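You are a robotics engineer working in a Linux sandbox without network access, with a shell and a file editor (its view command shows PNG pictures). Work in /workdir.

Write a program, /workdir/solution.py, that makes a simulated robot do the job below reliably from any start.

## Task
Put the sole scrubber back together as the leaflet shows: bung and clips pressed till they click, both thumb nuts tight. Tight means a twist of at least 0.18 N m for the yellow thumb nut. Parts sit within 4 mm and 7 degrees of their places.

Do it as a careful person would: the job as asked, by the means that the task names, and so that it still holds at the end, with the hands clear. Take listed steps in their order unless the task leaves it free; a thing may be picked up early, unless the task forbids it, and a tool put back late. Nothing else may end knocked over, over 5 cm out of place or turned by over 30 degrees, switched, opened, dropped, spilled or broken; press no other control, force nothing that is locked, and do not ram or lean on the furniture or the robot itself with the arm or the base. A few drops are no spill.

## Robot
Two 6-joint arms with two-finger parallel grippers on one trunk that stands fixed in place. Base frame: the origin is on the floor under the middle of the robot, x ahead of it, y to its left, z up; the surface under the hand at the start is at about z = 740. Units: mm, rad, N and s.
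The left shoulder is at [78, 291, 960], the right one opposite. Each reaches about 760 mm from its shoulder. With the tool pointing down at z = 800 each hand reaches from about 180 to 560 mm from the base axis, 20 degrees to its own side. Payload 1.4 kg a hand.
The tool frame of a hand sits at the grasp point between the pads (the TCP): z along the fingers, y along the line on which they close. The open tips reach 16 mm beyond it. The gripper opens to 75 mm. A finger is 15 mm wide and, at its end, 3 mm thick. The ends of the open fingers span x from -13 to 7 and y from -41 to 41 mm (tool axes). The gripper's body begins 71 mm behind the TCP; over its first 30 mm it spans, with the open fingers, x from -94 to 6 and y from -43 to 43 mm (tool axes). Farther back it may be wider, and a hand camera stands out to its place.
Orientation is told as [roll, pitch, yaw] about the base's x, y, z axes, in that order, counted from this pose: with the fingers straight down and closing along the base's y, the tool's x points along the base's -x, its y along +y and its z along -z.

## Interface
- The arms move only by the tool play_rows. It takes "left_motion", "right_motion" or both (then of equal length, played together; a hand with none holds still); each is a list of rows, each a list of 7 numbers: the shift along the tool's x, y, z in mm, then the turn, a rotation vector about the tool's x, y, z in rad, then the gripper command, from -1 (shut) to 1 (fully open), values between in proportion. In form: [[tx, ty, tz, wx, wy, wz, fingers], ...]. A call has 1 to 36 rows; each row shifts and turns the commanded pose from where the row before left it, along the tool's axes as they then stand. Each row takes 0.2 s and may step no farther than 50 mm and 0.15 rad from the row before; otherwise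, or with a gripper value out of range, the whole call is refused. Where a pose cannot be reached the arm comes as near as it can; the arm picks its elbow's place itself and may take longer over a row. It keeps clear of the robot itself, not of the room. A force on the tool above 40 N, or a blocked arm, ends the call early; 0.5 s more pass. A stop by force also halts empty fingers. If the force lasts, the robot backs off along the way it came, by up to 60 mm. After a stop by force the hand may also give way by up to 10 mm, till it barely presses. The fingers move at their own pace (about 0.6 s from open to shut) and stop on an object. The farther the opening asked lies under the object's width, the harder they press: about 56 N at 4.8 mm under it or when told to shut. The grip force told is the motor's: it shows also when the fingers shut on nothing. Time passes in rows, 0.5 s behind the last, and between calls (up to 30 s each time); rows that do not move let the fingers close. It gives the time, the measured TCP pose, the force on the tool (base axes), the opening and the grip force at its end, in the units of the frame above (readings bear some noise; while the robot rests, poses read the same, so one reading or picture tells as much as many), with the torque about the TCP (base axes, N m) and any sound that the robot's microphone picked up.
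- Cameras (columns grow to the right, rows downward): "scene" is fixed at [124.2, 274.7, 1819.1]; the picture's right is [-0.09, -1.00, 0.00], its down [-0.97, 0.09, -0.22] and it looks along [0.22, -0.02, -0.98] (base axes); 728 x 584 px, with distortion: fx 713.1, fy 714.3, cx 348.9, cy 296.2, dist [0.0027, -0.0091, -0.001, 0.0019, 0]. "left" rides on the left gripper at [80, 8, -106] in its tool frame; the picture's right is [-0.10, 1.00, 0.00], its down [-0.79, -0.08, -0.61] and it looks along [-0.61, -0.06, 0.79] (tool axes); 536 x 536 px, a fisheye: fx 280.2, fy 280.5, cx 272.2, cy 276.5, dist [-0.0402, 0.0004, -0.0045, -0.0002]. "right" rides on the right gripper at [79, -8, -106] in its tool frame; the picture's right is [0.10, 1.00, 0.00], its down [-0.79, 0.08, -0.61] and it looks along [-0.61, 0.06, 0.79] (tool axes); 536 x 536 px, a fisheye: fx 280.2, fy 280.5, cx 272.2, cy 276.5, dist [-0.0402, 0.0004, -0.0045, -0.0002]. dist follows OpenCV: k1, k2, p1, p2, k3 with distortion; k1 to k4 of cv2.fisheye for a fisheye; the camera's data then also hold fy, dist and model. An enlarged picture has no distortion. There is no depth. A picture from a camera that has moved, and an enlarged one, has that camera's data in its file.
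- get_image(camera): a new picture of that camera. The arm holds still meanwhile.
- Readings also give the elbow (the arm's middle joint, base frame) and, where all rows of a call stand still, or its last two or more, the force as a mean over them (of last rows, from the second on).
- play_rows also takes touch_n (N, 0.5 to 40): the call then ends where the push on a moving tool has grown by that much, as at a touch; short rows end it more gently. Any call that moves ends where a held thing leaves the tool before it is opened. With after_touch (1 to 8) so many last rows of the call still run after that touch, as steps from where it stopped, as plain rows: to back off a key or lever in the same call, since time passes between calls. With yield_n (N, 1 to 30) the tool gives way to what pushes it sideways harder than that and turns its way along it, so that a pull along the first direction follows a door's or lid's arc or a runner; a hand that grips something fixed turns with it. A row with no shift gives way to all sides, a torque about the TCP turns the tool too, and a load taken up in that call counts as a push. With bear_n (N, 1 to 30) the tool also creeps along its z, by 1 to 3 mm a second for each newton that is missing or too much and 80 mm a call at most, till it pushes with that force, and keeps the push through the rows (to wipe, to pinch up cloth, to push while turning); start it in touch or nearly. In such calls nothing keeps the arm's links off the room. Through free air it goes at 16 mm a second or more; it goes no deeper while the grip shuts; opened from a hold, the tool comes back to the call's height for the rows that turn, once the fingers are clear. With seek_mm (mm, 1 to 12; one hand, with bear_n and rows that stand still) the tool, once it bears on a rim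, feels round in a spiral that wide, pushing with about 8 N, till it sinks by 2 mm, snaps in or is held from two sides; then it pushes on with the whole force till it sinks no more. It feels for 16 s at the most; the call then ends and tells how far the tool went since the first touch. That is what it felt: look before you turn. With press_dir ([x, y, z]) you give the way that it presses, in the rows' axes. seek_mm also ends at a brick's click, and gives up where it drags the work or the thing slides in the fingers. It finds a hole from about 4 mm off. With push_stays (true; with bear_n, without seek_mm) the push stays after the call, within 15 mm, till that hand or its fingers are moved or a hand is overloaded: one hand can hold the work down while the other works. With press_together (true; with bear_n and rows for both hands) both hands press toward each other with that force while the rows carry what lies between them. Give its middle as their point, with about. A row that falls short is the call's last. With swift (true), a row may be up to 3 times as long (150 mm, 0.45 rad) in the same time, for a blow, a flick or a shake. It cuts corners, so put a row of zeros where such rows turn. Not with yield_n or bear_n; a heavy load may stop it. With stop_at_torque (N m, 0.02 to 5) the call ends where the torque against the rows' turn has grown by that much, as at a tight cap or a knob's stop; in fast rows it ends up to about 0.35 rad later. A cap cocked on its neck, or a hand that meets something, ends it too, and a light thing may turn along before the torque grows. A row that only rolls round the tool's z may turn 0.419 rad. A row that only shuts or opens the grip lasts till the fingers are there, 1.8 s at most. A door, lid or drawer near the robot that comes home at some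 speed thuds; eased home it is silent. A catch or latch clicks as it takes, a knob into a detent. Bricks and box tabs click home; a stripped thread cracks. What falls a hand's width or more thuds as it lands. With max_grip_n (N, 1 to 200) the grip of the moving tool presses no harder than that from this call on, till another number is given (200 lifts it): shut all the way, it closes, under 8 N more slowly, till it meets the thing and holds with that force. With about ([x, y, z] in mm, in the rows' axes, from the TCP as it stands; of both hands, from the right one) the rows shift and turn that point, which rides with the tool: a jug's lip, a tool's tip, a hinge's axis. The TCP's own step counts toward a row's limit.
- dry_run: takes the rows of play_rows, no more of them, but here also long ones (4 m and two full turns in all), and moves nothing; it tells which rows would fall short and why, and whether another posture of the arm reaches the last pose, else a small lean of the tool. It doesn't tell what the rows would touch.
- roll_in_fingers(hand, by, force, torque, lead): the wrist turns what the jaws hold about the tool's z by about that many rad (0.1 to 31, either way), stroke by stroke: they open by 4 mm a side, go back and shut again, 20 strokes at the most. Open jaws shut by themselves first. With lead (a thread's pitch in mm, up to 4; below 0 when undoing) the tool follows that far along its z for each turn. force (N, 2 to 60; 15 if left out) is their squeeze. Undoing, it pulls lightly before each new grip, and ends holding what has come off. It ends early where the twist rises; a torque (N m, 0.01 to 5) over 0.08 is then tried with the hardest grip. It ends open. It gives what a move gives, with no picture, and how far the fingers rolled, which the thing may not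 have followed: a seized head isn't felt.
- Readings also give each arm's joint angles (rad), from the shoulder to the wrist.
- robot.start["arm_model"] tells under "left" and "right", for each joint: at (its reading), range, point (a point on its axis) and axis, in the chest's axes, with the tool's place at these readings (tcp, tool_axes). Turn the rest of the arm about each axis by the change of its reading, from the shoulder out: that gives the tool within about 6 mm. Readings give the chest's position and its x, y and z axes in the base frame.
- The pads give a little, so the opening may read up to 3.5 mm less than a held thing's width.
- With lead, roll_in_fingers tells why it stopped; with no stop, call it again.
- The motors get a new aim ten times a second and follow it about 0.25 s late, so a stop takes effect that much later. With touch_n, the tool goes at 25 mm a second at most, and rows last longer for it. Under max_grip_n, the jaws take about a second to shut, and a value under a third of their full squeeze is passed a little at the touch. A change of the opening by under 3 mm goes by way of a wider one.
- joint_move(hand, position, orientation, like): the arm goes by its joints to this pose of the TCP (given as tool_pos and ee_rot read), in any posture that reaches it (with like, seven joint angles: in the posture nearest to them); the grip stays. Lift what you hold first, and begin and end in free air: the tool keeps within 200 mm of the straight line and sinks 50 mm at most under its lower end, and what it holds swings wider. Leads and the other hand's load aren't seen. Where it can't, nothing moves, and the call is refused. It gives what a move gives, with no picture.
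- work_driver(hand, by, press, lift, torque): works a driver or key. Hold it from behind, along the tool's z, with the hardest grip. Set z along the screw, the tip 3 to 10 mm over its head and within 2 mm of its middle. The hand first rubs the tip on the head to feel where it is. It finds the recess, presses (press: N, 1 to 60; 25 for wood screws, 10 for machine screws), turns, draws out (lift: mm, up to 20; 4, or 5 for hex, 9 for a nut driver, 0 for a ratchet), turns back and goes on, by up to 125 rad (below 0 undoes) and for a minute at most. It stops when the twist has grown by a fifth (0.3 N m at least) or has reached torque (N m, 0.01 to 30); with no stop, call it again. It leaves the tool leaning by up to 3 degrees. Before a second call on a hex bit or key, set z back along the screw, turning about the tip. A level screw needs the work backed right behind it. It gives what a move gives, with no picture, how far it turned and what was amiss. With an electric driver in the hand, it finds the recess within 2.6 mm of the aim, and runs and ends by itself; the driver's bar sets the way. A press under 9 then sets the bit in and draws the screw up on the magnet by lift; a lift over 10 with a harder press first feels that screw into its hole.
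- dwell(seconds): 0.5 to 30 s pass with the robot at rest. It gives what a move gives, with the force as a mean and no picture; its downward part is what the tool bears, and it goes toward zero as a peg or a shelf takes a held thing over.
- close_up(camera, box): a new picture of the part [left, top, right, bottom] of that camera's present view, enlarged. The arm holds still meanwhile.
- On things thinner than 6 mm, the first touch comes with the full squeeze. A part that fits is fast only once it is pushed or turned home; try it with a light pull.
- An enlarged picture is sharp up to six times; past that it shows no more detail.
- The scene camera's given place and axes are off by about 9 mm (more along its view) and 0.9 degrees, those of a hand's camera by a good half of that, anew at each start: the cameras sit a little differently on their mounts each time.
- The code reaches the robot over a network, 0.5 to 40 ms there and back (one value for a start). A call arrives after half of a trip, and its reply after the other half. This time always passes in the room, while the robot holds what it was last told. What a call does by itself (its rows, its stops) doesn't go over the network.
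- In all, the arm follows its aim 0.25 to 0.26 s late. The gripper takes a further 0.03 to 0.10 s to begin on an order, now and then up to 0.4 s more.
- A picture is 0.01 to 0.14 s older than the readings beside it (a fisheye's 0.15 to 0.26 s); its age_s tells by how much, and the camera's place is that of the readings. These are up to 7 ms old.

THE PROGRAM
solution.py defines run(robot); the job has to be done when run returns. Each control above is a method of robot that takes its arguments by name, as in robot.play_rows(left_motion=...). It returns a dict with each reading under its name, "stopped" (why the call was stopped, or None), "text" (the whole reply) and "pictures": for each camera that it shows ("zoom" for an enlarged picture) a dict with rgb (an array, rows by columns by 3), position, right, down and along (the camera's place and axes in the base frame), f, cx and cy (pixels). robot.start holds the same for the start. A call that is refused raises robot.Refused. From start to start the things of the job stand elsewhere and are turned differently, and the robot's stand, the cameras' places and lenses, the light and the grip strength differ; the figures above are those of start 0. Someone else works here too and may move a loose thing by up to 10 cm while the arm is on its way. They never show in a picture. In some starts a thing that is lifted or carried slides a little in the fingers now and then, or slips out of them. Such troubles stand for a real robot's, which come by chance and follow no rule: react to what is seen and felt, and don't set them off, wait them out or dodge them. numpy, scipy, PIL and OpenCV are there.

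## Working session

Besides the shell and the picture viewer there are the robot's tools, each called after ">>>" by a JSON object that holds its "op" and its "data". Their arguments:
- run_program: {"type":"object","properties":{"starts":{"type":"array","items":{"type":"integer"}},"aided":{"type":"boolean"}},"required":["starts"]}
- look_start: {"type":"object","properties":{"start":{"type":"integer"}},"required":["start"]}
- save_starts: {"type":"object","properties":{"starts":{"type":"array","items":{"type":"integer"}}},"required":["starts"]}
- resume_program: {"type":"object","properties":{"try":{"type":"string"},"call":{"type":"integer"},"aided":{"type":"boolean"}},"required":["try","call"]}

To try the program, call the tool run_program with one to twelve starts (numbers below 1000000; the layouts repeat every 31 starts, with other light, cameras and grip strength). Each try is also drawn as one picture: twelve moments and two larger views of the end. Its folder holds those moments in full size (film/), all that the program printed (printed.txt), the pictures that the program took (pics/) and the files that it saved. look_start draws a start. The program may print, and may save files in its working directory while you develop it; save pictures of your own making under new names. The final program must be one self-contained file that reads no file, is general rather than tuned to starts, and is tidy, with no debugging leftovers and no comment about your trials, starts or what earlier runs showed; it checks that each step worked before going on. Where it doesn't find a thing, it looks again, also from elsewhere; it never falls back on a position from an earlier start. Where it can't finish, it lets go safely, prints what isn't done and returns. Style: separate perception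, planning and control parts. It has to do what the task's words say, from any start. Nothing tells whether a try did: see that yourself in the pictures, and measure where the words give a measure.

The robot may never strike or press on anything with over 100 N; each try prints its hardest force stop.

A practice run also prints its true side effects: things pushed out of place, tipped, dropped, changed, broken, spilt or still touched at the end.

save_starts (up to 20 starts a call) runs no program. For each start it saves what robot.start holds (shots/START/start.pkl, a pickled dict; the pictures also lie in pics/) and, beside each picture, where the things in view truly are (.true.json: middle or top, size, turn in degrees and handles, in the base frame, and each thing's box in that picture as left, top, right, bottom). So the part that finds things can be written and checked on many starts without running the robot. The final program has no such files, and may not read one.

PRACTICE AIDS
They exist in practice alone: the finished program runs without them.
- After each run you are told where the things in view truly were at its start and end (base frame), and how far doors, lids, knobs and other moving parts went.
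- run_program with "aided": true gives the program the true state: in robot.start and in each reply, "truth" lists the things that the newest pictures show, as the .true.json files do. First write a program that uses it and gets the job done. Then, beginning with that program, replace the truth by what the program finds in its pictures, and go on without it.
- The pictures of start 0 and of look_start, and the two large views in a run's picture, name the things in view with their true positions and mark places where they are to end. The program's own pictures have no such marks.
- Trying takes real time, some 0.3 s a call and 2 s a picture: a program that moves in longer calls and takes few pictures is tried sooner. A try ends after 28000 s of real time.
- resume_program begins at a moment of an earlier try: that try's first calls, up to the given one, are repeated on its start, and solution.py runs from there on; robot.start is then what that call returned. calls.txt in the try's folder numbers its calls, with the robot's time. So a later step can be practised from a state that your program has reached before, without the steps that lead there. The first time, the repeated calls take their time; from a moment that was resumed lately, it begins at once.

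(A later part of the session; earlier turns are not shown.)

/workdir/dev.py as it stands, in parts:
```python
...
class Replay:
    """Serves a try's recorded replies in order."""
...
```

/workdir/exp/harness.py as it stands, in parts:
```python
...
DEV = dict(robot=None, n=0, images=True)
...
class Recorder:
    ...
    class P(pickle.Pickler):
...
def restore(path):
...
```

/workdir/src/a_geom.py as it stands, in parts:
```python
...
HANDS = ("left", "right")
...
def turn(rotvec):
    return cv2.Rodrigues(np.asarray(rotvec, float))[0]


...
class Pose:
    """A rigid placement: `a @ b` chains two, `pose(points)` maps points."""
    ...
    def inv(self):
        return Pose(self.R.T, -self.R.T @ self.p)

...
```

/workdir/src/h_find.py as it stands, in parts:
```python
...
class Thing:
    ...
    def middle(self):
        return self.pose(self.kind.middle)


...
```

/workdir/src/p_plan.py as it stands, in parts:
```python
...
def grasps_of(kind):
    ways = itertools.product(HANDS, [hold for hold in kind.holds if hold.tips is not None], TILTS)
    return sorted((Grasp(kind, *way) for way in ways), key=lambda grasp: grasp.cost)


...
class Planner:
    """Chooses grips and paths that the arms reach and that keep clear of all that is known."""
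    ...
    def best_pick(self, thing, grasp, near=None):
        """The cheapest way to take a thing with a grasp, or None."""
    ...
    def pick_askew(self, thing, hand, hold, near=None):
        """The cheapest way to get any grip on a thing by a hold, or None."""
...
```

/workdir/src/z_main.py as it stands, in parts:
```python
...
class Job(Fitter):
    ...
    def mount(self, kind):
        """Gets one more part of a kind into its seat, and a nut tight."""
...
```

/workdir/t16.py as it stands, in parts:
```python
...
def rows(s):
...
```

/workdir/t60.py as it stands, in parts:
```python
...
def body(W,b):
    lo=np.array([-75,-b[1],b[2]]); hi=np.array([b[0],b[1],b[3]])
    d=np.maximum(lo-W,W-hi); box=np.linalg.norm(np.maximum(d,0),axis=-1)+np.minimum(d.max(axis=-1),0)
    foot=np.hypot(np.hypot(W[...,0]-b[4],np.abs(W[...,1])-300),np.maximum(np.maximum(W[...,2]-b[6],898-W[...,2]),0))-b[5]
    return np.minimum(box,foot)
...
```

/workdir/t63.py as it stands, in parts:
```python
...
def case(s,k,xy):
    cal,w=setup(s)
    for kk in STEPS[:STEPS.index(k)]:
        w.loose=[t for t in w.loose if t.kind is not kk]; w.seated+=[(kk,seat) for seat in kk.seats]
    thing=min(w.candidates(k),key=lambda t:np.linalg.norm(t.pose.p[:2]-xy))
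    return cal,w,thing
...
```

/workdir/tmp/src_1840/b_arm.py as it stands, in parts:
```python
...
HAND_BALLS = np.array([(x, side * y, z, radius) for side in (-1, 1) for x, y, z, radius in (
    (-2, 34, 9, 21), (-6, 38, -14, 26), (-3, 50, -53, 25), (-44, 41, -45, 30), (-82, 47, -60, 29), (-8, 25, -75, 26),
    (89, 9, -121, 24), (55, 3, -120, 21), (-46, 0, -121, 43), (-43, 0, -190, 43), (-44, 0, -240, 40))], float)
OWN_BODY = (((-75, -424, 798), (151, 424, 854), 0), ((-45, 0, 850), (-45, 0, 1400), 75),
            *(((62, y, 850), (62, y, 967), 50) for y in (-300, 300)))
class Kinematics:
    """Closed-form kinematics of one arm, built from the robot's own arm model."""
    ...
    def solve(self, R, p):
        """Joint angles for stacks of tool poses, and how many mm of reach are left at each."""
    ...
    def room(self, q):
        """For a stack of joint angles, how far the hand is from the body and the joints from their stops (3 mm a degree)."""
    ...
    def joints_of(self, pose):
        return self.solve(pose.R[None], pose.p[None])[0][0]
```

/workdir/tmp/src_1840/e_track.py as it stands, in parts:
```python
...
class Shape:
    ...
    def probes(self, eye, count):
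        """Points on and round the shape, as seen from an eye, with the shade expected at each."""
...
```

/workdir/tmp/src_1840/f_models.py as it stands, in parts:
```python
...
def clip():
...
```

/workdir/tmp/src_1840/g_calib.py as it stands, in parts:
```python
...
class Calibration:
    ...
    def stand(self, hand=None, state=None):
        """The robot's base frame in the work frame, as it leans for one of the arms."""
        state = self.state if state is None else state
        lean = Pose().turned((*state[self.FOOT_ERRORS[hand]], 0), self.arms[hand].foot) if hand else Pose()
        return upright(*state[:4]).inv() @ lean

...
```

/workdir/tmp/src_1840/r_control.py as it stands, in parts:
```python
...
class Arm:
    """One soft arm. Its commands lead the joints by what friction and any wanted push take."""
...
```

```bash
cd /workdir && grep -h "route" runs/019_*/notes.txt runs/020_*/notes.txt | awk '{print $NF}' | sort -n | awk '{b=($1<-0.5)?"<-0.5":($1<0)?"<0":($1<0.1)?"<0.1":($1<0.2)?"<0.2":($1<0.5)?"<0.5":"ok"; c[b]++} END{for(k in c) print k,c[k]}'; grep -n -i "drag" runs/019_*/notes.txt runs/020_*/notes.txt | cut -c1-200 | head -50; cat t63.py t71.py; cat src/g_calib.py | sed -n 1,75p
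```

```text
<0.1 4
<-0.5 48
<0.2 2
<0 6
<0.5 63
ok 1250
runs/020_start125/notes.txt:231:[ 464  954s] PLAN thumb nut [  16.94 -144.13  -63.98] cost 5.5 ('right', 'drag', np.float64(0.0)) None
runs/020_start125/notes.txt:314:[ 618 1426s] PLAN thumb nut [  16.94 -144.13  -63.98] cost 5.0 ('right', 'drag', np.float64(0.0)) None
runs/020_start125/notes.txt:319:[ 626 1463s] drag from [-0.38 -0.02  7.53] [-1.1, -1.4, 6.6]
runs/020_start125/notes.txt:320:[ 630 1478s] drag to [160.94  12.96  -1.32] of [180.   0.   0.] [0.3, 3.7, 7.7]
runs/020_start131/notes.txt:185:[ 361  850s] PLAN side brush [112.7 189.6 -44.5] cost 4.9 ('right', 'drag', np.float64(0.0)) None
runs/020_start139/notes.txt:195:[ 374  865s] PLAN thumb nut [ 197.87 -142.94  -63.98] cost 7.2 ('left', 'drag', np.float64(75.0)) None
runs/020_start139/notes.txt:201:[ 377  919s] PLAN thumb nut [ 197.87 -142.94  -63.98] cost 7.2 ('left', 'drag', np.float64(75.0)) None
runs/020_start139/notes.txt:206:[ 381  996s] PLAN thumb nut [ 197.87 -142.94  -63.98] cost 7.2 ('left', 'drag', np.float64(75.0)) None
runs/020_start139/notes.txt:286:[ 539 1522s] PLAN thumb nut [ 197.87 -142.94  -63.98] cost 7.3 ('left', 'drag', np.float64(75.0)) None
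runs/020_start139/notes.txt:292:[ 553 1573s] drag from [-16.37 -10.26   7.08] [-4.5, 10.8, 10.0]
runs/020_start139/notes.txt:293:[ 555 1578s] drag to [-72.66 -25.08  -1.69] of [-90. -30.   0.] [-0.8, -4.9, 2.8]
runs/020_start139/notes.txt:299:[ 564 1642s] PLAN thumb nut [ 197.19 -142.94  -63.98] cost 6.6 ('left', 'drag', np.float64(75.0)) None
runs/020_start139/notes.txt:305:[ 578 1699s] drag from [-11.02   5.17   4.98] [-0.6, 2.5, 4.6]
runs/020_start139/notes.txt:306:[ 580 1708s] drag to [-133.61  -35.17   -1.1 ] of [-150.  -30.    0.] [-0.4, -5.0, 1.8]
runs/020_start144/notes.txt:379:[ 378 1307s] PLAN axle clip [ -86.14 -183.89  -60.55] cost 5.6 ('left', 'drag', np.float64(75.0)) None
runs/020_start144/notes.txt:404:[ 398 1459s] PLAN axle clip [ -86.07 -183.95  -60.02] cost 6.1 ('left', 'drag', np.float64(0.0)) None
runs/020_start144/notes.txt:415:[ 409 1499s] drag from [ 2.63  5.24 15.65] [1.0, 0.8, 12.8]
runs/020_start144/notes.txt:417:[ 411 1503s] drag to [-18.98   2.53   0.08] of [-30.   0.   0.] [0.5, -5.0, 12.7]
runs/020_start144/notes.txt:420:[ 415 1549s] PLAN axle clip [-105.09 -181.17  -60.75] cost 5.9 ('left', 'drag', np.float64(75.0)) None
runs/020_start144/notes.txt:430:[ 421 1627s] PLAN axle clip [-103.11 -182.89  -58.45] cost 6.0 ('left', 'drag', np.float64(0.0)) None
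runs/020_start144/notes.txt:441:[ 432 1671s] drag from [ 1.58  7.37 16.48] [1.7, 2.0, 14.4]
runs/020_start144/notes.txt:443:[ 434 1680s] drag to [-117.93   59.82   -8.61] of [-120.   60.    0.] [-2.1, -0.6, 1.5]
runs/020_start144/notes.txt:451:[ 441 1711s] PLAN axle clip [-146.21 -161.15  -63.4 ] cost 4.3 ('left', 'drag', np.float64(0.0)) None
runs/020_start144/notes.txt:460:[ 451 1743s] drag from [-3.05 14.85  8.94] [1.6, -0.9, 11.4]
runs/020_start144/notes.txt:462:[ 453 1747s] drag to [-61.87  28.08  -6.87] of [-60.  30.   0.] [-1.4, -0.6, 0.8]
runs/020_start149/notes.txt:183:[ 345  721s] PLAN thumb nut [  0.94 158.   -63.98] cost 7.5 ('right', 'drag', np.float64(75.0)) None
runs/020_start149/notes.txt:268:[ 513 1200s] PLAN thumb nut [  0.94 158.   -63.98] cost 7.5 ('right', 'drag', np.float64(75.0)) None
runs/020_start149/notes.txt:274:[ 527 1232s] drag from [2.25 0.7  4.24] [-0.9, -0.7, 5.4]
runs/020_start149/notes.txt:275:[ 529 1240s] drag to [136.47 -13.89 -13.78] of [150.   0.   0.] [3.2, 2.1, 0.9]
runs/020_start149/notes.txt:280:[ 536 1278s] PLAN thumb nut [ -4.09 158.26 -63.98] cost 7.7 ('right', 'drag', np.float64(75.0)) None
runs/020_start149/notes.txt:286:[ 548 1302s] drag from [ 3.54 -3.57  6.05] [-1.0, -1.2, 3.6]
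runs/020_start149/notes.txt:288:[ 551 1312s] drag to [163.17 -16.5  -15.35] of [180.   0.   0.] [2.4, 3.2, 0.0]
runs/020_start149/notes.txt:293:[ 558 1335s] PLAN thumb nut [ -6.9  156.55 -63.98] cost 7.7 ('right', 'drag', np.float64(75.0)) None
runs/020_start149/notes.txt:298:[ 570 1361s] drag from [ 2.83 -1.02  4.97] [-2.9, -1.3, 3.6]
runs/020_start149/notes.txt:300:[ 573 1371s] drag to [169.1  -18.92 -14.37] of [180.   0.   0.] [3.4, 2.4, 1.6]
runs/020_start149/notes.txt:305:[ 580 1403s] PLAN thumb nut [ -5.96 154.42 -63.98] cost 7.6 ('right', 'drag', np.float64(75.0)) None
runs/020_start149/notes.txt:310:[ 592 1430s] drag from [5.77 4.73 6.05] [-2.6, -2.0, 5.7]
runs/020_start149/notes.txt:311:[ 595 1440s] drag to [168.38 -19.23 -15.09] of [180.   0.   0.] [3.5, 2.0, 1.1]
from t18 import *
CASES=[(1,NUT,(16,-144)),(13,SIEVE,(54,-149)),(15,NUT,(200,-144)),(17,ROLLER,(-260,34)),(17,CLIP,(139,52)),(20,CLIP,(-86,-186)),(22,SIEVE,(-395,-134)),(22,ROLLER,(-276,68)),(26,SIEVE,(-294,-146)),(26,ROLLER,(-273,53)),(7,BRUSH,(43,136)),(11,CLIP,(-41,126)),(25,NUT,(2,159))]
def case(s,k,xy):
    cal,w=setup(s)
    for kk in STEPS[:STEPS.index(k)]:
        w.loose=[t for t in w.loose if t.kind is not kk]; w.seated+=[(kk,seat) for seat in kk.seats]
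    thing=min(w.candidates(k),key=lambda t:np.linalg.norm(t.pose.p[:2]-xy))
    return cal,w,thing
if __name__=='__main__':
  for s,k,xy in CASES:
    cal,w,thing=case(s,k,xy); S=cal.stand().inv(); P=Planner(cal,w,thing,[thing])
    print('==',s,k.name,'base',S(thing.middle).round(),'yaw',round(math.degrees((S@thing.pose).yaw)),'lean',round(math.degrees(thing.pose.lean)),flush=True)
    for hand in HANDS:
      for hold in {h.width:h for h in k.holds[::-1]}.values():
        random=np.random.default_rng(0)
        low=(0,-0.6,-0.7,-math.pi,hold.across[0]-4,0,hold.height[0]-4); high=(len(k.alike),0.6,0.7,math.pi,hold.across[1]+4,0,hold.height[1]+4)
        st=random.uniform(low,high,(60000,7)); best=[]
        for it,sc in enumerate((1,1,0.6,0.4,0.2,0)):
            R,p,c=skewed_grips(k,hold,st); R,p=thing.pose.R@R,thing.pose(p); ok=np.isfinite(c)&(R[:,2,2]<0.0)
            st,R,p,c=st[ok],R[ok],p[ok],c[ok]
            if not len(st): break
            tools=list(map(Pose,R,p)); q,slack=cal.solve(hand,tools)
            idx=np.argsort(-np.minimum(slack,15)+random.random(len(slack)))[:1500]
            cl=P.clearance([tools[i] for i in idx],q[idx],min(hold.width+7,75))
            merit=np.minimum(np.minimum(slack[idx]/10,cl*2),1.5)-0.05*c[idx]
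            best=sorted(best+[(merit[j],st[i],slack[i],cl[j],c[i],q[i],tools[i]) for j,i in enumerate(idx)],key=lambda b:-b[0])[:15]
            st=np.repeat([b[1] for b in best],60,axis=0); st+=sc*random.normal(0,(0,.07,.07,.07,2,1,2),st.shape)
        if best and best[0][0]>-3:
            m,x,sl,cl,c,q,t=best[0]; K=cal.arms[hand]; reach=K.solve((cal.stand(hand).inv()@t).R[None],(cal.stand(hand).inv()@t).p[None])[1][0]
            print('  ',hand,'w',hold.width,'merit %.2f slack %.0f (reach %.0f) clear %.2f cost %.1f'%(m,sl,reach,cl,c),'swivel/incl/tilt',np.degrees(x[1:4]).round(),x[4:].round(),'q',np.degrees(q).round(),'z',(S@t).R[:,2].round(2),'y',(S@t).R[:,1].round(2),flush=True)
from t18 import *
for s,k,xy in [(25,NUT,(2,159)),(7,BRUSH,(43,136)),(11,CLIP,(-41,126)),(6,NUT,(46,109))]:
    cal,w=setup(s)
    thing=min(w.candidates(k),key=lambda t:np.linalg.norm(t.pose.p[:2]-xy))
    P=Planner(cal,w,thing); t0=time.time()
    for hand in HANDS:
      for hold in {h.width:h for h in k.holds[::-1]}.values():
        p=P.pick_askew(thing,hand,hold)
        print(s,k.name,thing.middle.round(),hand,hold.width,p and (round(p.cost,1),p.tool.R[:,2].round(2),p.tool.R[:,1].round(2),p.opening),round(time.time()-t0),flush=True)


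# =============================================================================
# Perception: where the hands and cameras truly are
# =============================================================================


def read_pose(reply, hand):
    return Pose(Rotation.from_euler("xyz", reply[hand + "_ee_rot"]).as_matrix() @ TOOL_DOWN, reply[hand + "_tool_pos"])


@dataclass
class Capture:
    """A hand camera's picture with the arm's joints and opening at that moment."""
    hand: str
    joints: np.ndarray
    opening: float
    picture: dict
    white: np.ndarray


def wrist_sag(joints):
    """How far the wrist's joints give under the gripper's weight."""
    sag = np.zeros_like(joints)
    sag[..., 3] = 0.0165 * np.sin(joints[..., 1:4].sum(axis=-1))
    sag[..., 4] = 0.0107 * np.cos(joints[..., 4])
    return sag


class Calibration:
    """A Kalman filter for the scrubber's place (x, y, z, yaw) and for each arm's joint, foot and camera errors."""

    JOINT_ERRORS = {"left": slice(4, 10), "right": slice(18, 24)}
    FOOT_ERRORS = {"left": slice(10, 12), "right": slice(24, 26)}
    CAMERA_ERRORS = {"left": slice(12, 18), "right": slice(26, 32)}
    CAMERA_SPREAD = spread_of(0.009, 7.0)
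    STEPS = np.eye(32) * 1e-4

    def __init__(self, start):
        self.arms = {hand: Kinematics(start, hand) for hand in HANDS}
        self.mounts = {hand: read_pose(start, hand).inv() @ View(start["pictures"][hand]).pose for hand in HANDS}
        self.state = np.zeros(32)
        self.state[2] = TABLE_HEIGHT - TABLE
        self.covariance = np.diag(np.square([50, 50, 4, 0.1] + ([0.03] * 6 + [0.014] * 2 + [0] * 6) * 2))
        for hand in HANDS:
            self.covariance[self.CAMERA_ERRORS[hand], self.CAMERA_ERRORS[hand]] = self.CAMERA_SPREAD

    def stand(self, hand=None, state=None):
        """The robot's base frame in the work frame, as it leans for one of the arms."""
        state = self.state if state is None else state
        lean = Pose().turned((*state[self.FOOT_ERRORS[hand]], 0), self.arms[hand].foot) if hand else Pose()
        return upright(*state[:4]).inv() @ lean

    def tool(self, hand, joints, state=None):
        errors = (self.state if state is None else state)[self.JOINT_ERRORS[hand]] + wrist_sag(joints)
        return self.stand(hand, state) @ self.arms[hand].tool_at(joints + errors)

    def camera(self, hand, joints, state=None):
        error = (self.state if state is None else state)[self.CAMERA_ERRORS[hand]]
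        return self.tool(hand, joints, state) @ Pose().nudged(error).inv() @ self.mounts[hand]

    def solve(self, hand, tools):
        """The joint readings that truly give these tool poses, and the slack in mm that is left at each."""
        stand, arm = self.stand(hand).inv(), self.arms[hand]
        joints, reach = arm.solve(stand.R @ np.array([tool.R for tool in tools]), stand([tool.p for tool in tools]))
        joints = joints - self.state[self.JOINT_ERRORS[hand]]
        joints = joints - wrist_sag(joints)
        return joints, np.minimum(reach, arm.room(joints))

    def shot(self, capture):
        view = View(capture.picture)
        view.pose = self.camera(capture.hand, capture.joints)
        return Shot(view, capture.white, [(gripper_solids(capture.opening), self.tool(capture.hand, capture.joints)),
                                          (TRUNK, self.stand())])
```

```bash
cd /workdir && cat dev.py exp/harness.py t73.py t18.py pl.sh
```

```text
import sys,json,glob,pickle,os
sys.path.insert(0,'/workdir/src')
for f in sorted(glob.glob('/workdir/src/[a-x]_*.py')): exec(compile(open(f).read(),f,'exec'))
exec(compile(open('/workdir/src/z_main.py').read(),'/workdir/src/z_main.py','exec'))
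np.set_printoptions(precision=2,suppress=True,linewidth=170)
def loadpic(f):
    d=json.load(open(f[:-4]+'.json')); d['rgb']=cv2.imread(f)[:,:,::-1]; return d
def loadview(f): return View(loadpic(f))
def loadstart(s): return pickle.load(open(f'/workdir/shots/{s}/start.pkl','rb'))
def truth(s):
    seen={}
    for f in glob.glob(f'/workdir/shots/{s%31}/pics/*.true.json'):
        for t in json.load(open(f))['things']: seen[(t['name'],tuple(t['centre']))]=t
    return list(seen.values())
def montage(ims,cols,out,size=None):
    if size: ims=[cv2.resize(i,None,fx=size/max(i.shape[:2]),fy=size/max(i.shape[:2]),interpolation=cv2.INTER_AREA) for i in ims]
    H=max(i.shape[0] for i in ims);W=max(i.shape[1] for i in ims)
    rows=(len(ims)+cols-1)//cols
    M=np.zeros((rows*H,cols*W,3),np.uint8)
    for k,im in enumerate(ims): M[k//cols*H:k//cols*H+im.shape[0],k%cols*W:k%cols*W+im.shape[1]]=im
    cv2.imwrite(out,M[:,:,::-1])
exec(compile(open('/workdir/exp/harness.py').read(),'/workdir/exp/harness.py','exec'))
class Replay:
    """Serves a try's recorded replies in order."""
    class Refused(Exception): pass
    def __init__(s,run,calls=0):
        D=pickle.load(open(f'/workdir/runs/{run}/log.pkl','rb')); s.start=D['start']; s.log={c:(n,kw,r) for c,n,kw,r in D['log']}; s.calls=calls; DEV['robot']=s
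    def reply(s,c):
        r=s.log[c][2]; return {**r,'pictures':{k:{**p,'rgb':cv2.imdecode(p['rgb'],1)} for k,p in r['pictures'].items()}}
    def __getattr__(s,name):
        def call(**kw):
            s.calls+=1; assert s.log[s.calls][0]==name,(s.calls,name,s.log[s.calls][0]); return s.reply(s.calls)
        return call


# ---- development harness ----
import pickle, time, traceback, os, copy
np.set_printoptions(precision=2, suppress=True, linewidth=200)
T0 = time.time()
DEV = dict(robot=None, n=0, images=True)


def note(*a):
    r = DEV["robot"]
    with open("notes.txt", "a") as f:
        print(f"[{r.calls if r else 0:4d} {time.time() - T0:4.0f}s]", *a, file=f)


def _dot(im, p, col, r=14):
    if np.abs(p).max() < 5000:
        cv2.circle(im, tuple(map(int, np.round(p * 16))), r, col, -1, cv2.LINE_AA, 4)


def save_overlay(name, shot, edges=(), wires=()):
    if not DEV["images"]:
        return
    im = shot.view.rgb.copy()
    for solids, pose in wires:
        eye = pose.inv()(shot.eye)
        P = np.vstack([s.outline(eye, 3 / shot.scale(pose(solids[0].middle)))[0] for s in solids])
        ok = cast(solids, eye, unit(P - eye))[0] > np.linalg.norm(P - eye, axis=1) - 1.0
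        for p in shot.view.project(pose(P[ok])):
            _dot(im, p, (255, 0, 255), 8)
    for shape, pose in edges:
        e = shape.match(shot, pose, 3.5)
        for p, w, x, rr in zip(shot.view.project(pose(e.points)), e.weights, e.expected, e.misfit(pose)):
            _dot(im, p, (0, 255, 0) if w > .3 * x and abs(rr) < 1.4 else (255, 0, 0))
    os.makedirs("dbg", exist_ok=True)
    DEV["n"] += 1
    cv2.imwrite(f"dbg/{DEV['robot'].calls:03d}_{DEV['n']:03d}_{name}.jpg", im[:, :, ::-1])


def show_scrubber(station, capture, shot, fit, used):
    note("  base", capture.hand, "share %.2f amount %d" % (fit.share, fit.amount), used, np.degrees(fit.pose.twist[:3]), fit.pose.p,
         "chi %.1f" % station.calibration.last[1] if used else "")
    save_overlay("base", shot, [(SCRUBBER, fit.pose)])


def show_part(name, shot, kind, fit, guess, wires=()):
    d = (guess.inv() @ fit.pose).twist
    note("  " + name, kind.name, "share %.2f amount %d" % (fit.share, fit.amount), np.degrees(guess.R @ d[:3]), guess.R @ d[3:])
    save_overlay(name, shot, [(kind.shape, fit.pose)], wires)
    keep_shot(name, shot, kind=kind, fit=fit.pose, guess=guess, tool=shot.screens[0][1])


def state(st, arm, held, turned, tag):
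    part = arm.tool @ held.grip
    note("   ", tag, "off", part.p - turned.p, "rot", np.degrees(rotvec_of(part.R @ turned.R.T)), "F", arm.reply[arm.hand + "_force"], "M", arm.reply[arm.hand + "_moment"], "open", arm.opening, "short", np.degrees(arm.aim - arm.joints), arm.sounds)


def true_of(word):
    return [{k: t[k] for k in t if k in ("centre", "yaw", "tilt", "foot_top_z", "size")} for t in DEV.get("truth", []) if word in t["name"]]


def show_world(st, shots, kinds=STEPS):
    for k in kinds:
        note(k.name, *[f"{t.middle[:2].round()} yaw {math.degrees(t.pose.yaw):.0f} lean {math.degrees(t.pose.lean):.0f} s {t.score:.2f};" for t in st.world.candidates(k)])
    save_overlay("world", shots[0], wires=st.world.bodies() + ([(st.world.board, Pose())] if st.world.board else []) + st.world.leaflet[:1])


class Recorder:
    """Counts calls and keeps the replies without their pixels."""

    def __init__(self, robot, calls=0):
        self.robot, self.calls, self.log = robot, calls, []
        self.start, self.Refused = robot.start, robot.Refused

    def __getattr__(self, name):
        def call(**kw):
            if name == "dry_run":
                self.calls += 1
                reply = self.robot.dry_run(**kw)
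                self.log.append((self.calls, name, {}, {**reply, "pictures": {}}))
                "short" in reply["text"] and note("SHORT", reply["text"][:260])
                return reply
            self.calls += 1
            try:
                began = time.time()
                reply = getattr(self.robot, name)(**kw)
                reply["real_s"] = time.time() - began
            except self.Refused as e:
                note("REFUSED", name, e)
                raise
            light = {k: v for k, v in reply.items() if k != "pictures"}
            light["pictures"] = {c: {**p, "rgb": cv2.imencode(".png", p["rgb"], [cv2.IMWRITE_PNG_COMPRESSION, 1])[1]} for c, p in reply.get("pictures", {}).items()}
            self.log.append((self.calls, name, kw, light))
            if reply.get("stopped"):
                note("STOPPED", reply["stopped"])
            if reply.get("truth"):
                DEV["truth"] = reply["truth"]
            extra = [l for l in reply["text"].split("\n") if "out of reach" in l or not l.startswith(("left", "right", "time_s", "chest", "stops so", "truth"))]
            if extra and name not in ("get_image", "close_up"):
                note("TEXT", extra, {k: v for k, v in reply.items() if not k.startswith(("left", "right", "time_s", "chest", "text", "pictures", "stopped", "truth", "real_s"))})
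            return reply
        return call

    def save(self):
        pickle.dump(dict(start=self.start, log=self.log), open("log.pkl", "wb"))


def _shared():
    names = {"robot": DEV["robot"]}
    for i, k in enumerate(STEPS):
        names[f"kind{i}"] = k
        names.update({f"seat{i}_{j}": s for j, s in enumerate(k.seats)})
        names.update({f"hold{i}_{j}": s for j, s in enumerate(k.holds)})
    names.update({n: v for n, v in globals().items() if isinstance(v, (type, Solid))})
    return names


def checkpoint(name, *state, quiet=False):
    ids = {id(v): n for n, v in _shared().items()}

    class P(pickle.Pickler):
        def persistent_id(self, obj):
            return ids.get(id(obj))

        def reducer_override(self, obj):
            if id(type(obj)) in ids and not isinstance(obj, type) and type(obj).__module__ == Pose.__module__:
                return object.__new__, (type(obj),), obj.__dict__
            return NotImplemented
    os.makedirs("ck", exist_ok=True)
    P(open(f"ck/{DEV['robot'].calls:03d}_{name}.pkl", "wb")).dump(state)
    quiet or note("CHECKPOINT", name)


def restore(path):
    names = _shared()

    class U(pickle.Unpickler):
        def persistent_load(self, n):
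            return names.get(n)
    return U(open(path, "rb")).load()


def harnessed(body, calls=0):
    def run(robot):
        DEV["robot"] = robot = Recorder(robot, calls)
        try:
            body(robot)
        except Exception:
            note(traceback.format_exc())
            print(traceback.format_exc()[-600:])
        finally:
            robot.save()
            note("end")
    return run


def keep_shot(name, shot, **more):
    """Saves a placed shot for offline work."""
    view = copy.copy(shot.view)
    view.rgb = cv2.imencode(".png", view.rgb, [cv2.IMWRITE_PNG_COMPRESSION, 1])[1]
    checkpoint("shot_" + name, Shot(view, shot.white, shot.screens), more, quiet=True)


BASES = [(452, 192), (376, 47), (358, 447), (484, 36), (396, 56), (472, 200), (480, 316), (505, 177), (468, -20), (412, 64), (524, 84), (476, 4), (404, 192), (456, 312), (520, 44), (448, -308), (400, 324), (532, -92), (532, 28), (472, -112), (376, 156), (408, 140), (468, -108), (477, -36), (460, 96), (504, 60), (464, -336), (444, 216), (524, 152), (432, 108), (416, -48)]


def layout_of(st):
    return int(np.argmin(np.linalg.norm(np.array(BASES) - st.calibration.state[:2], axis=1)))


def tell_truth(st, kind):
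    S = st.calibration.stand()
    for t in DEV.get("truth", []):
        if t["name"].split()[-2:] == kind.name.split()[-2:] or kind is SIEVE and "sieve" in t["name"]:
            note("    TRUE", S(vec(*t["centre"])), "yaw %.0f" % (t["yaw"] + math.degrees(S.yaw)), "tilt", t["tilt"], t["foot_top_z"], {k: v for k, v in t.items() if k not in ("name", "centre", "yaw", "tilt", "foot_top_z", "size", "box", "boxes")})


def log_stroke(st, arm, tool, tag):
    S = st.calibration.stand()
    near = [t for t in DEV.get("truth", []) if "nut" in t["name"] and np.linalg.norm(S(vec(*t["centre"]))[:2] - tool(PAD)[:2]) < 15]
    note("  ", tag, (near[0]["yaw"], near[0]["centre"][2]) if near else "", "lag %.1f" % np.degrees(rotvec_of(arm.tool.R @ tool.R.T))[2], "off", (arm.tool(PAD) - tool(PAD)).round(1),
         "F", vec(*arm.reply[arm.hand + "_force"]).round(), "Mz", arm.twist, "open", arm.opening, "grip", arm.reply[arm.hand + "_grasp_force"], "fr", np.degrees(arm.friction), arm.sounds[-2:])
from dev import *
DEV['images']=False
R=Replay('020_start150',423); job,rem=restore('runs/020_start150/ck/423_step.pkl'); R.calls=423
old=Planner.route
def route(self,hand,start,goal,opening,load=None):
    way,room=old(self,hand,start,goal,opening,load)
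    K=self.calibration.arms[hand]
    print('route',round(room,2),np.degrees(start).round(),np.degrees(goal).round(),K.room(np.array([start,goal])).round(),self.calibration.tool(hand,goal).p)
    if room<-5: print(np.degrees(K.limits).round().T, job.held.grip.p, job.held.grip.R.round(2), job.goal.p, job.goal.R.round(2)); raise SystemExit
    return way,room
Planner.route=route
oa=Handler.approach
def ap(self,thing,move):
    print('planned',move.held.grip.p,move.held.grip.R.round(2),thing.pose.lean); r=oa(self,thing,move); print('again',r[1].held.grip.p,r[1].held.grip.R.round(2),r[0].pose.lean); return r
Handler.approach=ap
job.mount(rem[0])
from viz import *
import time
B=pickle.load(open('/workdir/tmp/bases.pkl','rb'))
NAMES={'red drain bung':BUNG,'steel sieve':SIEVE,'blue roller brush':ROLLER,'orange axle clip':CLIP,'black side brush':BRUSH,'yellow thumb nut':NUT,'green soap bottle':BOTTLE}
def setup(s):
    """Calibration and world of a real survey; layout 17 comes from the truth."""
    if s==17:
        d=loadstart(s); cal=Calibration(d); cal.state[[0,1,3]]=532,-75,math.radians(-135); S=cal.stand(); w=World(); w.leaflet=[([LEAFLET_BODY],upright(-270,118,TABLE))]
        for t in truth(s):
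            if t['name'] in NAMES:
                k=NAMES[t['name']]; R=turn_z(math.radians(t['yaw']))
                w.loose.append(Thing(k,S@k.resting(R,*t['centre'][:2],t['foot_top_z'][0] if k is not ROLLER else t['centre'][2]-23),1))
        return cal,w
    cal,w=restore(f'/workdir/tmp/w/ck/{s:03d}_world.pkl'); w.in_vain=[]
    w.loose=[t for k in STEPS for t in w.candidates(k)[:len(k.seats)]]
    if s==13: t=w.candidates(CLIP)[1]; t.pose=CLIP.resting(turn_z(math.radians(-17+88))@ON_SIDE,*t.middle[:2],TABLE)
    return cal,w
def plan_one(cal,w,k,thing):
    line=''
    for hop in range(4):
        cost,pick,goal=Planner(cal,w,thing).choose(thing,w.free_seats(k)); w.loose.remove(thing)
        if not pick: return line+f'NONE{thing.pose.p[:2].round()}',None
        if isinstance(pick,Drag): line+=f'{pick.hand[0]}DRAG {cost:.1f}>'; thing=Thing(k,thing.pose.shifted(pick.way_out[-2]),1); w.loose.append(thing); continue
        line+=pick.held.hand[0]+('~' if pick.askew else f'{math.degrees(pick.grasp.tilt):.0f}'+('' if pick.grasp.hold is k.holds[0] else '*'))+f' {cost:.1f}'
        if goal in k.seats: return line,goal
        line+='>'; thing=Thing(k,goal,1); w.loose.append(thing)
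    w.loose.remove(thing)
    return line+'LOOP',None
if __name__=='__main__':
  for s in map(int,sys.argv[1:]) if len(sys.argv)>1 else range(31):
    cal,w=setup(s); line=f'{s:2d} '; t0=time.time()
    for k in STEPS:
        for n in range(len(k.seats)):
            c=sorted(w.candidates(k),key=lambda t:Planner(cal,w,t).awkwardness(k,k.resting(turn_z(t.pose.yaw),*t.middle[:2],TABLE)) if len(k.seats)>1 else 0)
            text,seat=plan_one(cal,w,k,c[0]) if c else ('--',None)
            seat=seat or w.free_seats(k)[0]; w.seated.append((k,seat))
            if k is NUT:
                cost,hand,tools=Planner(cal,w).best_stroke(seat.shifted(-UP*7))
                text+=f' S{hand[0]}{len(tools)} {cost-2.5:.1f}' if hand else ' NOSTROKE'
            line+=f'{k.name.split()[-1][:2]} {text}|'
    print(line,round(time.time()-t0),flush=True)
#!/bin/bash
L=${@:-$(seq 0 30)}; A=$(echo $L | tr ' ' '\n' | awk 'NR%2'); B=$(echo $L | tr ' ' '\n' | awk '!(NR%2)')
(python3 t18.py $A > tmp/a.txt 2>&1 & [ -n "$B" ] && python3 t18.py $B > tmp/b.txt 2>&1 || : > tmp/b.txt; wait); sort -n tmp/a.txt tmp/b.txt
```

```bash
cd /workdir && grep -n "SHORT" runs/019_*/notes.txt runs/020_*/notes.txt | cut -c1-250 | head -30; cat > t77.py <<'E'
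"""Picks of the hard cases, with more margin from the body."""
from t63 import *
import sys
extra=float(sys.argv[1])
old=Kinematics.room
Kinematics.room=lambda s,q: old(s,q)-extra
for s,k,xy in [(1,NUT,(16,-144)),(15,NUT,(200,-144)),(20,CLIP,(-86,-186)),(20,CLIP,(130,-170)),(25,NUT,(2,159)),(7,BRUSH,(43,136)),(11,CLIP,(-41,126))]:
    cal,w,thing=case(s,k,xy); P=Planner(cal,w,thing); S=cal.stand().inv()
    picks=[p for p in (P.best_pick(thing,g) for g in grasps_of(k)) if p]
    print('==',s,k.name,thing.middle.round(),'base',S(thing.middle).round(),'plain',[(p.hand[0],round(p.cost,1)) for p in sorted(picks,key=lambda p:p.cost)[:2]],flush=True)
    for hand in HANDS:
      for hold in {h.width:h for h in k.holds[::-1]}.values():
        p=P.pick_askew(thing,hand,hold)
        if p: print('   ',hand,hold.width,round(p.cost,1),'z',(S@p.tool).R[:,2].round(2),'y',(S@p.tool).R[:,1].round(2),p.opening,'slack',cal.solve(hand,p.chain)[1].round(),np.degrees(cal.solve(hand,[p.tool])[0]).round(),flush=True)
E
(python3 t77.py 0 > tmp/a.txt 2>&1 & python3 t77.py 3.5 > tmp/b.txt 2>&1; wait); cat tmp/a.txt; echo; cat tmp/b.txt
```

```text
runs/020_start125/notes.txt:60:[  87  240s] SHORT left hand would fall short: row 1, 2 (row 1: the arm would meet the robot's body; short by 4.0 mm and 0.017 rad; no clear posture reaches the last pose from here; it does with the tool turned by [-0.1
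runs/020_start125/notes.txt:65:[ 105  260s] SHORT left hand would fall short: row 1, 2 (row 1: the arm would meet the robot's body; short by 5.0 mm and 0.017 rad; no clear posture reaches the last pose from here; it does with the tool turned by [-0.1
runs/020_start135/notes.txt:297:[ 788 1307s] SHORT right hand would fall short: row 19, 21 (row 19: joint 4 at its end (1 is at the shoulder); short by 18.0 mm and 0.017 rad; no clear posture reaches the last pose from here; it does with the tool tur
runs/020_start135/notes.txt:302:[ 793 1320s] SHORT right hand would fall short: row 16 (row 16: joint 2 at its end (1 is at the shoulder); short by 12.0 mm and 0.0 rad; no clear posture reaches the last pose from here; it does with the tool turned by
runs/020_start135/notes.txt:307:[ 798 1329s] SHORT right hand would fall short: row 17 (row 17: joint 2 at its end (1 is at the shoulder); short by 25.0 mm and 0.017 rad; no clear posture reaches the last pose from here; it does with the tool turned 
runs/020_start135/notes.txt:316:[ 808 1344s] SHORT right hand would fall short: row 18 (row 18: joint 2, 4 at its end (1 is at the shoulder); short by 10.0 mm and 0.0 rad; no clear posture reaches the last pose from here; it does with the tool turned
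runs/020_start144/notes.txt:170:[ 160  461s] SHORT left hand would fall short: row 3 (row 3: the arm would meet the robot's body; short by 4.0 mm and 0.0 rad; no clear posture reaches the last pose from here; it does with the tool turned by [-0.192, 
runs/020_start144/notes.txt:206:[ 195  645s] SHORT left hand would fall short: row 3 (row 3: the arm would meet the robot's body; short by 4.0 mm and 0.0 rad; no clear posture reaches the last pose from here; it does with the tool turned by [-0.192, 
runs/020_start144/notes.txt:223:[ 211  747s] SHORT left hand would fall short: row 2, 3 (row 2: the arm would meet the robot's body; short by 4.0 mm and 0.0 rad; no clear posture reaches the last pose from here; it does with the tool turned by [-0.19
runs/020_start144/notes.txt:327:[ 328 1119s] SHORT left hand would fall short: row 2, 3 (row 2: the arm would meet the robot's body; short by 4.0 mm and 0.0 rad; no clear posture reaches the last pose from here; it does with the tool turned by [-0.19
runs/020_start144/notes.txt:343:[ 344 1168s] SHORT left hand would fall short: row 2, 3 (row 2: the arm would meet the robot's body; short by 4.0 mm and 0.0 rad; no clear posture reaches the last pose from here; it does with the tool turned by [-0.19
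runs/020_start144/notes.txt:359:[ 360 1213s] SHORT left hand would fall short: row 2, 3 (row 2: the arm would meet the robot's body; short by 3.0 mm and 0.0 rad; no clear posture reaches the last pose from here; it does with the tool turned by [-0.19
runs/020_start144/notes.txt:374:[ 374 1285s] SHORT left hand would fall short: row 2, 3 (row 2: the arm would meet the robot's body; short by 3.0 mm and 0.0 rad; no clear posture reaches the last pose from here; it does with the tool turned by [-0.20
runs/020_start144/notes.txt:399:[ 394 1413s] SHORT left hand would fall short: row 2, 3 (row 2: the arm would meet the robot's body; short by 3.0 mm and 0.0 rad; no clear posture reaches the last pose from here; it does with the tool turned by [-0.19
== 1 thumb nut [  16. -144.  -64.] base [217.  26. 752.] plain []
    right 30 5.4 z [-0.12  0.35 -0.93] y [-0.99 -0.02  0.12] 37.0 slack [3. 4. 9. 6. 3. 6.] [[ 58.  32. 118.  16.  72. -30.]]
== 15 thumb nut [ 200. -144.  -64.] base [ 183. -345.  750.] plain []
== 20 axle clip [ -86. -186.  -58.] base [180. 223. 758.] plain []
    left 28 2.0 z [ 0.04  0.07 -1.  ] y [-0.01  1.    0.07] 64 slack [ 7. 10. 15. 12.  8.  8.] [[ 30.   4. 154.  21.  95.  30.]]
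    right 28 3.5 z [ 0.04  0.11 -0.99] y [-0.05  0.99  0.11] 48 slack [ 4.  6. 10.  8.  5.  7.] [[73. 69. 41. 60. 90. 73.]]
== 20 axle clip [ 135. -187.  -58.] base [177.   3. 758.] plain []
    left 28 2.4 z [-0.04  0.09 -1.  ] y [-0.01  1.    0.09] 64 slack [ 7.  9. 14. 11.  7.  8.] [[ 61.  33. 111.  41.  90.  61.]]
    right 17 6.8 z [-0.47  0.39 -0.79] y [0.59 0.8  0.04] 53 slack [ 2.  7. 36. 21. 21. 86.] [[ 43.  40. 122.  22.  53.  79.]]
    right 28 2.5 z [-0.05  0.17 -0.98] y [-0.03  0.98  0.17] 64 slack [ 7.  8. 12. 10.  7.  8.] [[ 59.  27. 122.  22.  82.  60.]]
== 25 thumb nut [  2. 159. -64.] base [675.  37. 747.] plain []
== 7 side brush [ 43. 136. -44.] base [657. 133. 769.] plain []
    left 55 2.9 z [ 0.5  -0.19 -0.85] y [ 0.12  0.98 -0.15] 75 slack [ 7. 10. 15. 13.  8.  7.] [[12. 75. 33. 41. 86.  7.]]
== 11 axle clip [-41. 126. -58.] base [599.  51. 759.] plain []
    left 17 4.3 z [ 0.42 -0.13 -0.9 ] y [ 0.09  0.99 -0.1 ] 29 slack [ 7. 10. 15. 13.  8.  8.] [[27. 75. 34. 42. 94. 19.]]

== 1 thumb nut [  16. -144.  -64.] base [217.  26. 752.] plain []
== 15 thumb nut [ 200. -144.  -64.] base [ 183. -345.  750.] plain []
== 20 axle clip [ -86. -186.  -58.] base [180. 223. 758.] plain []
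    left 28 3.2 z [ 0.05  0.11 -0.99] y [-0.02  0.99  0.11] 40 slack [ 4.  6. 11.  8.  4.  5.] [[ 30.   4. 154.  23.  97.  31.]]
== 20 axle clip [ 135. -187.  -58.] base [177.   3. 758.] plain []
    left 28 3.2 z [-0.06  0.18 -0.98] y [-0.02  0.98  0.18] 64 slack [ 5.  7. 12.  9.  5.  6.] [[ 61.  37. 105.  48.  92.  62.]]
    right 28 3.4 z [-0.06  0.22 -0.97] y [-0.04  0.97  0.22] 64 slack [5. 5. 7. 6. 5. 6.] [[ 57.  26. 125.  18.  81.  58.]]
== 25 thumb nut [  2. 159. -64.] base [675.  37. 747.] plain []
== 7 side brush [ 43. 136. -44.] base [657. 133. 769.] plain []
    left 55 2.9 z [ 0.5  -0.19 -0.85] y [ 0.12  0.98 -0.15] 75 slack [ 7. 10. 15. 13.  8.  7.] [[12. 75. 33. 41. 86.  7.]]
== 11 axle clip [-41. 126. -58.] base [599.  51. 759.] plain []
    left 17 4.3 z [ 0.42 -0.13 -0.9 ] y [ 0.09  0.99 -0.1 ] 29 slack [ 7. 10. 15. 13.  8.  8.] [[27. 75. 34. 42. 94. 19.]]
```

```bash
cd /workdir && ls runs/020_start144/ck | grep step; sed -n 160,172p runs/020_start144/notes.txt | cut -c1-420; cat > t78.py <<'E'
from dev import *
DEV['images']=False
run,c,last=sys.argv[1],int(sys.argv[2]),int(sys.argv[3])
R=Replay(run,c); job,rem=restore(f'runs/{run}/ck/{c:03d}_step.pkl'); R.calls=c
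old=Arm.rows_in_reach
def rr(self,rows):
    n=old(self,rows)
    if n<len(rows):
        cmd=self.command; poses=[cmd]
        for row in rows[::-1]: cmd=cmd@Pose(turn(row[3:6]),row[:3]).inv(); poses.append(cmd)
        poses=poses[::-1]; K=self.kinematics; q=np.array([K.joints_of(p) for p in poses])
        print('short at',n+1,'rooms',K.room(q).round(1),'aim',K.room(self.aim[None]).round(1),np.degrees(q[n+1]).round(1),np.degrees(q[n+1]-self.aim).round(2))
        balls=poses[n+1](HAND_BALLS[:,:3])
        for low,high,m in OWN_BODY: print('   ',(np.linalg.norm(balls-np.clip(balls,low,high),axis=-1)-m-HAND_BALLS[:,3]).round())
    if R.calls>last: raise SystemExit
    return n
Arm.rows_in_reach=rr
job.mount(rem[0])
E
```

```text
039_step.pkl
077_step.pkl
115_step.pkl
148_step.pkl
316_step.pkl
[ 148  413s] route left 2 1.0
[ 150  439s] TEXT ['head pan, tilt: [0.304, 1.091]'] {'head pan, tilt': [0.304, 1.091]}
[ 151  441s]   base left share 1.00 amount 60 True [-0.67  0.13 -0.02] [-0.9 -2.5  0.3] chi 2.8
[ 151  441s] study axle clip 0.88 [1.87 0.93 0.  ]
[ 152  443s]   rest axle clip share 0.86 amount 104 [-0.01 -0.01 -3.26] [-1.03  0.54 -0.38]
[ 152  448s] route left 2 1.0
[ 154  455s] TEXT ['head pan, tilt: [0.304, 1.091]'] {'head pan, tilt': [0.304, 1.091]}
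[ 155  456s]   base left share 0.99 amount 68 True [0.2  0.48 0.5 ] [-0.93 -1.21  1.87] chi 0.5
[ 157  458s] TEXT ['head pan, tilt: [0.304, 1.091]'] {'head pan, tilt': [0.304, 1.091]}
[ 159  461s] TEXT ['head pan, tilt: [0.304, 1.091]'] {'head pan, tilt': [0.304, 1.091]}
[ 160  461s] SHORT left hand would fall short: row 3 (row 3: the arm would meet the robot's body; short by 4.0 mm and 0.0 rad; no clear posture reaches the last pose from here; it does with the tool turned by [-0.192, 0.175, 0.0] rad about the base axes)
[ 161  462s] TEXT ['head pan, tilt: [0.304, 1.091]'] {'head pan, tilt': [0.304, 1.091]}
[ 161  462s] RECOVER left 40.0 [ -84.75 -179.94  -32.25]
```

```bash
cd /workdir && timeout 500 python3 t78.py 020_start144 148 216 2>&1 | tail -30; grep -n "SHORT" runs/020_start125/notes.txt | head -2; ls runs/020_start125/ck | grep step | head -4;  timeout 200 python3 t78.py 020_start125 $(ls runs/020_start125/ck | grep step | sed -n 2p | cut -c1-3) 110 2>&1 | tail -12
```

```text
short at 3 rooms [9.7 6.9 5.7 4.6 4.6] aim [7.9] [ 26.5   5.  154.9  20.   93.2  29.9] [ 0.32  0.57  0.44 -0.37 -0.43  0.31]
    [ 32.  18.  14.  49.  88.  15.  12.  15.  44.  88. 134.  27.  13.   8.  44.  82.  12.  13.  16.  44.  88. 134.]
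    [218. 208. 192. 227. 257. 207. 147. 177. 233. 227. 228. 260. 255. 255. 275. 307. 238. 162. 181. 233. 227. 228.]
    [443. 431. 414. 433. 443. 437. 431. 445. 453. 449. 451. 507. 503. 509. 509. 528. 484. 449. 451. 453. 449. 451.]
    [119. 110. 108. 127. 161.  91.  27.  39.  91.  88.  98.  84.  70.  52.  90. 124.  63.  10.  34.  91.  88.  98.]
short at 3 rooms [8.2 7.7 5.8 3.7 3.7] aim [7.3] [ 24.8   5.8 154.8  19.8  90.9  29.1] [ 0.38  0.79  0.41 -0.44 -0.39  0.28]
    [ 31.  17.  14.  49.  89.  16.  14.  16.  44.  88. 135.  27.  12.   7.  43.  82.  13.  14.  16.  44.  88. 135.]
    [217. 207. 193. 228. 259. 208. 149. 179. 236. 233. 236. 258. 254. 255. 275. 308. 240. 164. 184. 236. 233. 236.]
    [442. 430. 415. 434. 445. 438. 432. 447. 457. 455. 459. 505. 502. 510. 510. 530. 486. 450. 453. 457. 455. 459.]
    [119. 110. 108. 127. 160.  91.  27.  38.  91.  89.  98.  84.  70.  51.  89. 123.  62.   9.  33.  91.  89.  98.]
short at 2 rooms [11.   6.8  6.1  5.3  5.3] aim [6.9] [ 29.2   4.3 154.   21.7  96.5  29.4] [ 0.26 -0.24 -0.14  1.01  0.33  0.08]
    [ 31.  18.  12.  49.  87.  15.  12.  17.  45.  90. 136.  27.  16.  12.  48.  86.  15.  14.  17.  45.  90. 136.]
    [220. 208. 190. 225. 253. 205. 148. 176. 228. 218. 217. 264. 257. 257. 275. 306. 238. 163. 180. 228. 218. 217.]
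    [445. 432. 413. 430. 437. 434. 432. 444. 447. 438. 438. 509. 504. 509. 507. 523. 482. 449. 450. 447. 438. 438.]
    [117. 109. 108. 128. 162.  92.  26.  39.  93.  91. 101.  85.  71.  55.  93. 128.  65.   9.  34.  93.  91. 101.]
60:[  87  240s] SHORT left hand would fall short: row 1, 2 (row 1: the arm would meet the robot's body; short by 4.0 mm and 0.017 rad; no clear posture reaches the last pose from here; it does with the tool turned by [-0.175, 0.192, 0.0] rad about the base axes)
65:[ 105  260s] SHORT left hand would fall short: row 1, 2 (row 1: the arm would meet the robot's body; short by 5.0 mm and 0.017 rad; no clear posture reaches the last pose from here; it does with the tool turned by [-0.175, 0.192, 0.0] rad about the base axes)
039_step.pkl
134_step.pkl
208_step.pkl
250_step.pkl
```

```bash
cd /workdir && ls exp runs | tr '\n' ' '; echo; ls runs/018*; grep -l "dry_run" exp/*.py; cat exp/m8.py 2>/dev/null | head -60; grep -l "018" t*.py
```

```text
exp: common.py e1.py e2.py e3.py harness.py m1.py m2.py m3.py m4.py m5.py m6.py m7.py m8.py  runs: 002_start1 004_start7 005_start10 006_start10 006_start21 006_start4 006_start8 007_start4 008_start10 008_start8 009_start13 009_start17 009_start29 010_start29 011_start29 012_start13 012_start18 012_start29 013_start16 013_start2 013_start39 013_start49 013_start52 013_start60 014_start62 014_start63 014_start64 014_start65 014_start66 014_start67 014_start68 014_start69 014_start70 014_start71 014_start72 014_start73 015_start74 015_start75 015_start76 015_start77 015_start78 015_start79 015_start80 015_start81 015_start82 015_start83 016_start84 016_start85 016_start86 016_start87 016_start88 016_start89 016_start90 016_start91 016_start92 017_start0 017_start1 017_start16 017_start18 017_start2 017_start21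 017_start29 018_start1 019_start101 019_start102 019_start105 019_start107 019_start112 019_start116 019_start120 019_start123 019_start96 019_start97 019_start98 019_start99 020_start125 020_start130 020_start131 020_start134 020_start135 020_start137 020_start139 020_start141 020_start144 020_start146 020_start149 020_start150 
calls.txt
film
film.png
log.pkl
notes.txt
pics
printed.txt
probes.pkl
solution.py
exp/harness.py
exp/m8.py


def body(robot):
    random, out = np.random.default_rng(1), []
    began = time.time()
    while len(out) < 700 and time.time() - began < 500:
        hand = HANDS[len(out) % 2]
        K, start = Kinematics(robot.start, hand), read_pose(robot.start, hand)
        side = 1 if hand == "left" else -1
        end = vec(random.uniform(120, 200), side * random.uniform(-200, 620), random.choice([755, 770, 800, 830, 870, 920, 980]))
        away = unit(vec(1, 0, 0) if side * end[1] < 430 else (end - (0, side * 400, 0)) * (1, 1, 0))
        bearing = math.atan2(*(end + 90 * away - K.foot)[1::-1])
        yaw, tilt = bearing + random.uniform(-2, 2), random.uniform(-0.7, 1.0)
        tools = [tool_pose(end + away * d, yaw, tilt) for d in np.arange(34, -1, -1) * 6.0]
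        q, reach = K.solve(np.array([t.R for t in tools]), np.array([t.p for t in tools]))
        ok = np.minimum(reach, K.room(q)) > 8
        count = int(np.argmin(np.append(ok, False)))
        if count < 15:
            continue
        tools, opening = tools[:count], random.choice([26, 50, 75])
        rows, now = [], start
        for tool in tools:
            step, now = now.inv() @ tool, tool
            rows.append([*map(float, step.p), *map(float, rotvec_of(step.R)), float(2 * opening / 75 - 1)])
        try:
            reply = robot.robot.dry_run(**{hand + "_motion": rows})
        except robot.Refused as why:
            note("refused", why)
            continue
        out.append((hand, opening, [(t.R, t.p) for t in tools], reply["text"]))
    pickle.dump(out, open("probes.pkl", "wb"))
    note(len(out), time.time() - began)


run = harnessed(body)
t58.py
t59.py
t60.py
t61.py
t62.py
```

```bash
cd /workdir && cat t62.py | head -50; python3 - <<'E'
import pickle
D=pickle.load(open('runs/018_start1/probes.pkl','rb'))
import collections,re
print(len(D)); print(collections.Counter(re.sub(r'[-\d.]+','#',d[3])[:150] for d in D).most_common(8))
E
```

```text
from dev import *
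data=pickle.load(open('tmp/selfcol.pkl','rb'))
start=pickle.load(open('runs/018_start1/log.pkl','rb'))['start']
K={h:Kinematics(start,h) for h in HANDS}
r=np.array([K[d['hand']].room(d['q'][None])[0] for d in data]); lab=np.array([d['lab'] for d in data])
print(np.percentile(r[lab==1],[0,2,10,50,90,98,100]),np.sort(r[lab==0])[:8])
700
[('every row is in reach', 230), ("right hand would fall short: row #, #, #, #, #, # (row #: the arm would meet the robot's body; short by # mm and # rad; no clear posture reaches the l", 21), ("right hand would fall short: row #, #, #, #, #, #, # (row #: the arm would meet the robot's body; short by # mm and # rad; no clear posture reaches th", 18), ("right hand would fall short: row #, #, #, #, #, #, #, #, #, #, # (row #: the arm would meet the robot's body; short by # mm and # rad; no clear postur", 17), ("left hand would fall short: row #, #, #, #, #, #, #, #, #, #, #, # (row #: the arm would meet the robot's body; short by # mm and # rad; no clear post", 15), ("right hand would fall short: row #, #, #, #, #, #, #, #, # (row #: the arm would meet the robot's body; short by # mm and # rad; no clear posture reac", 15), ("right hand would fall short: row #, #, #, #, #, #, #, # (row #: the arm would meet the robot's body; short by # mm and # rad; no clear posture reaches", 15), ("left hand would fall short: row # (row #: the arm would meet the robot's body; short by # mm and # rad; no clear posture reaches the last pose from he", 15)]
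```

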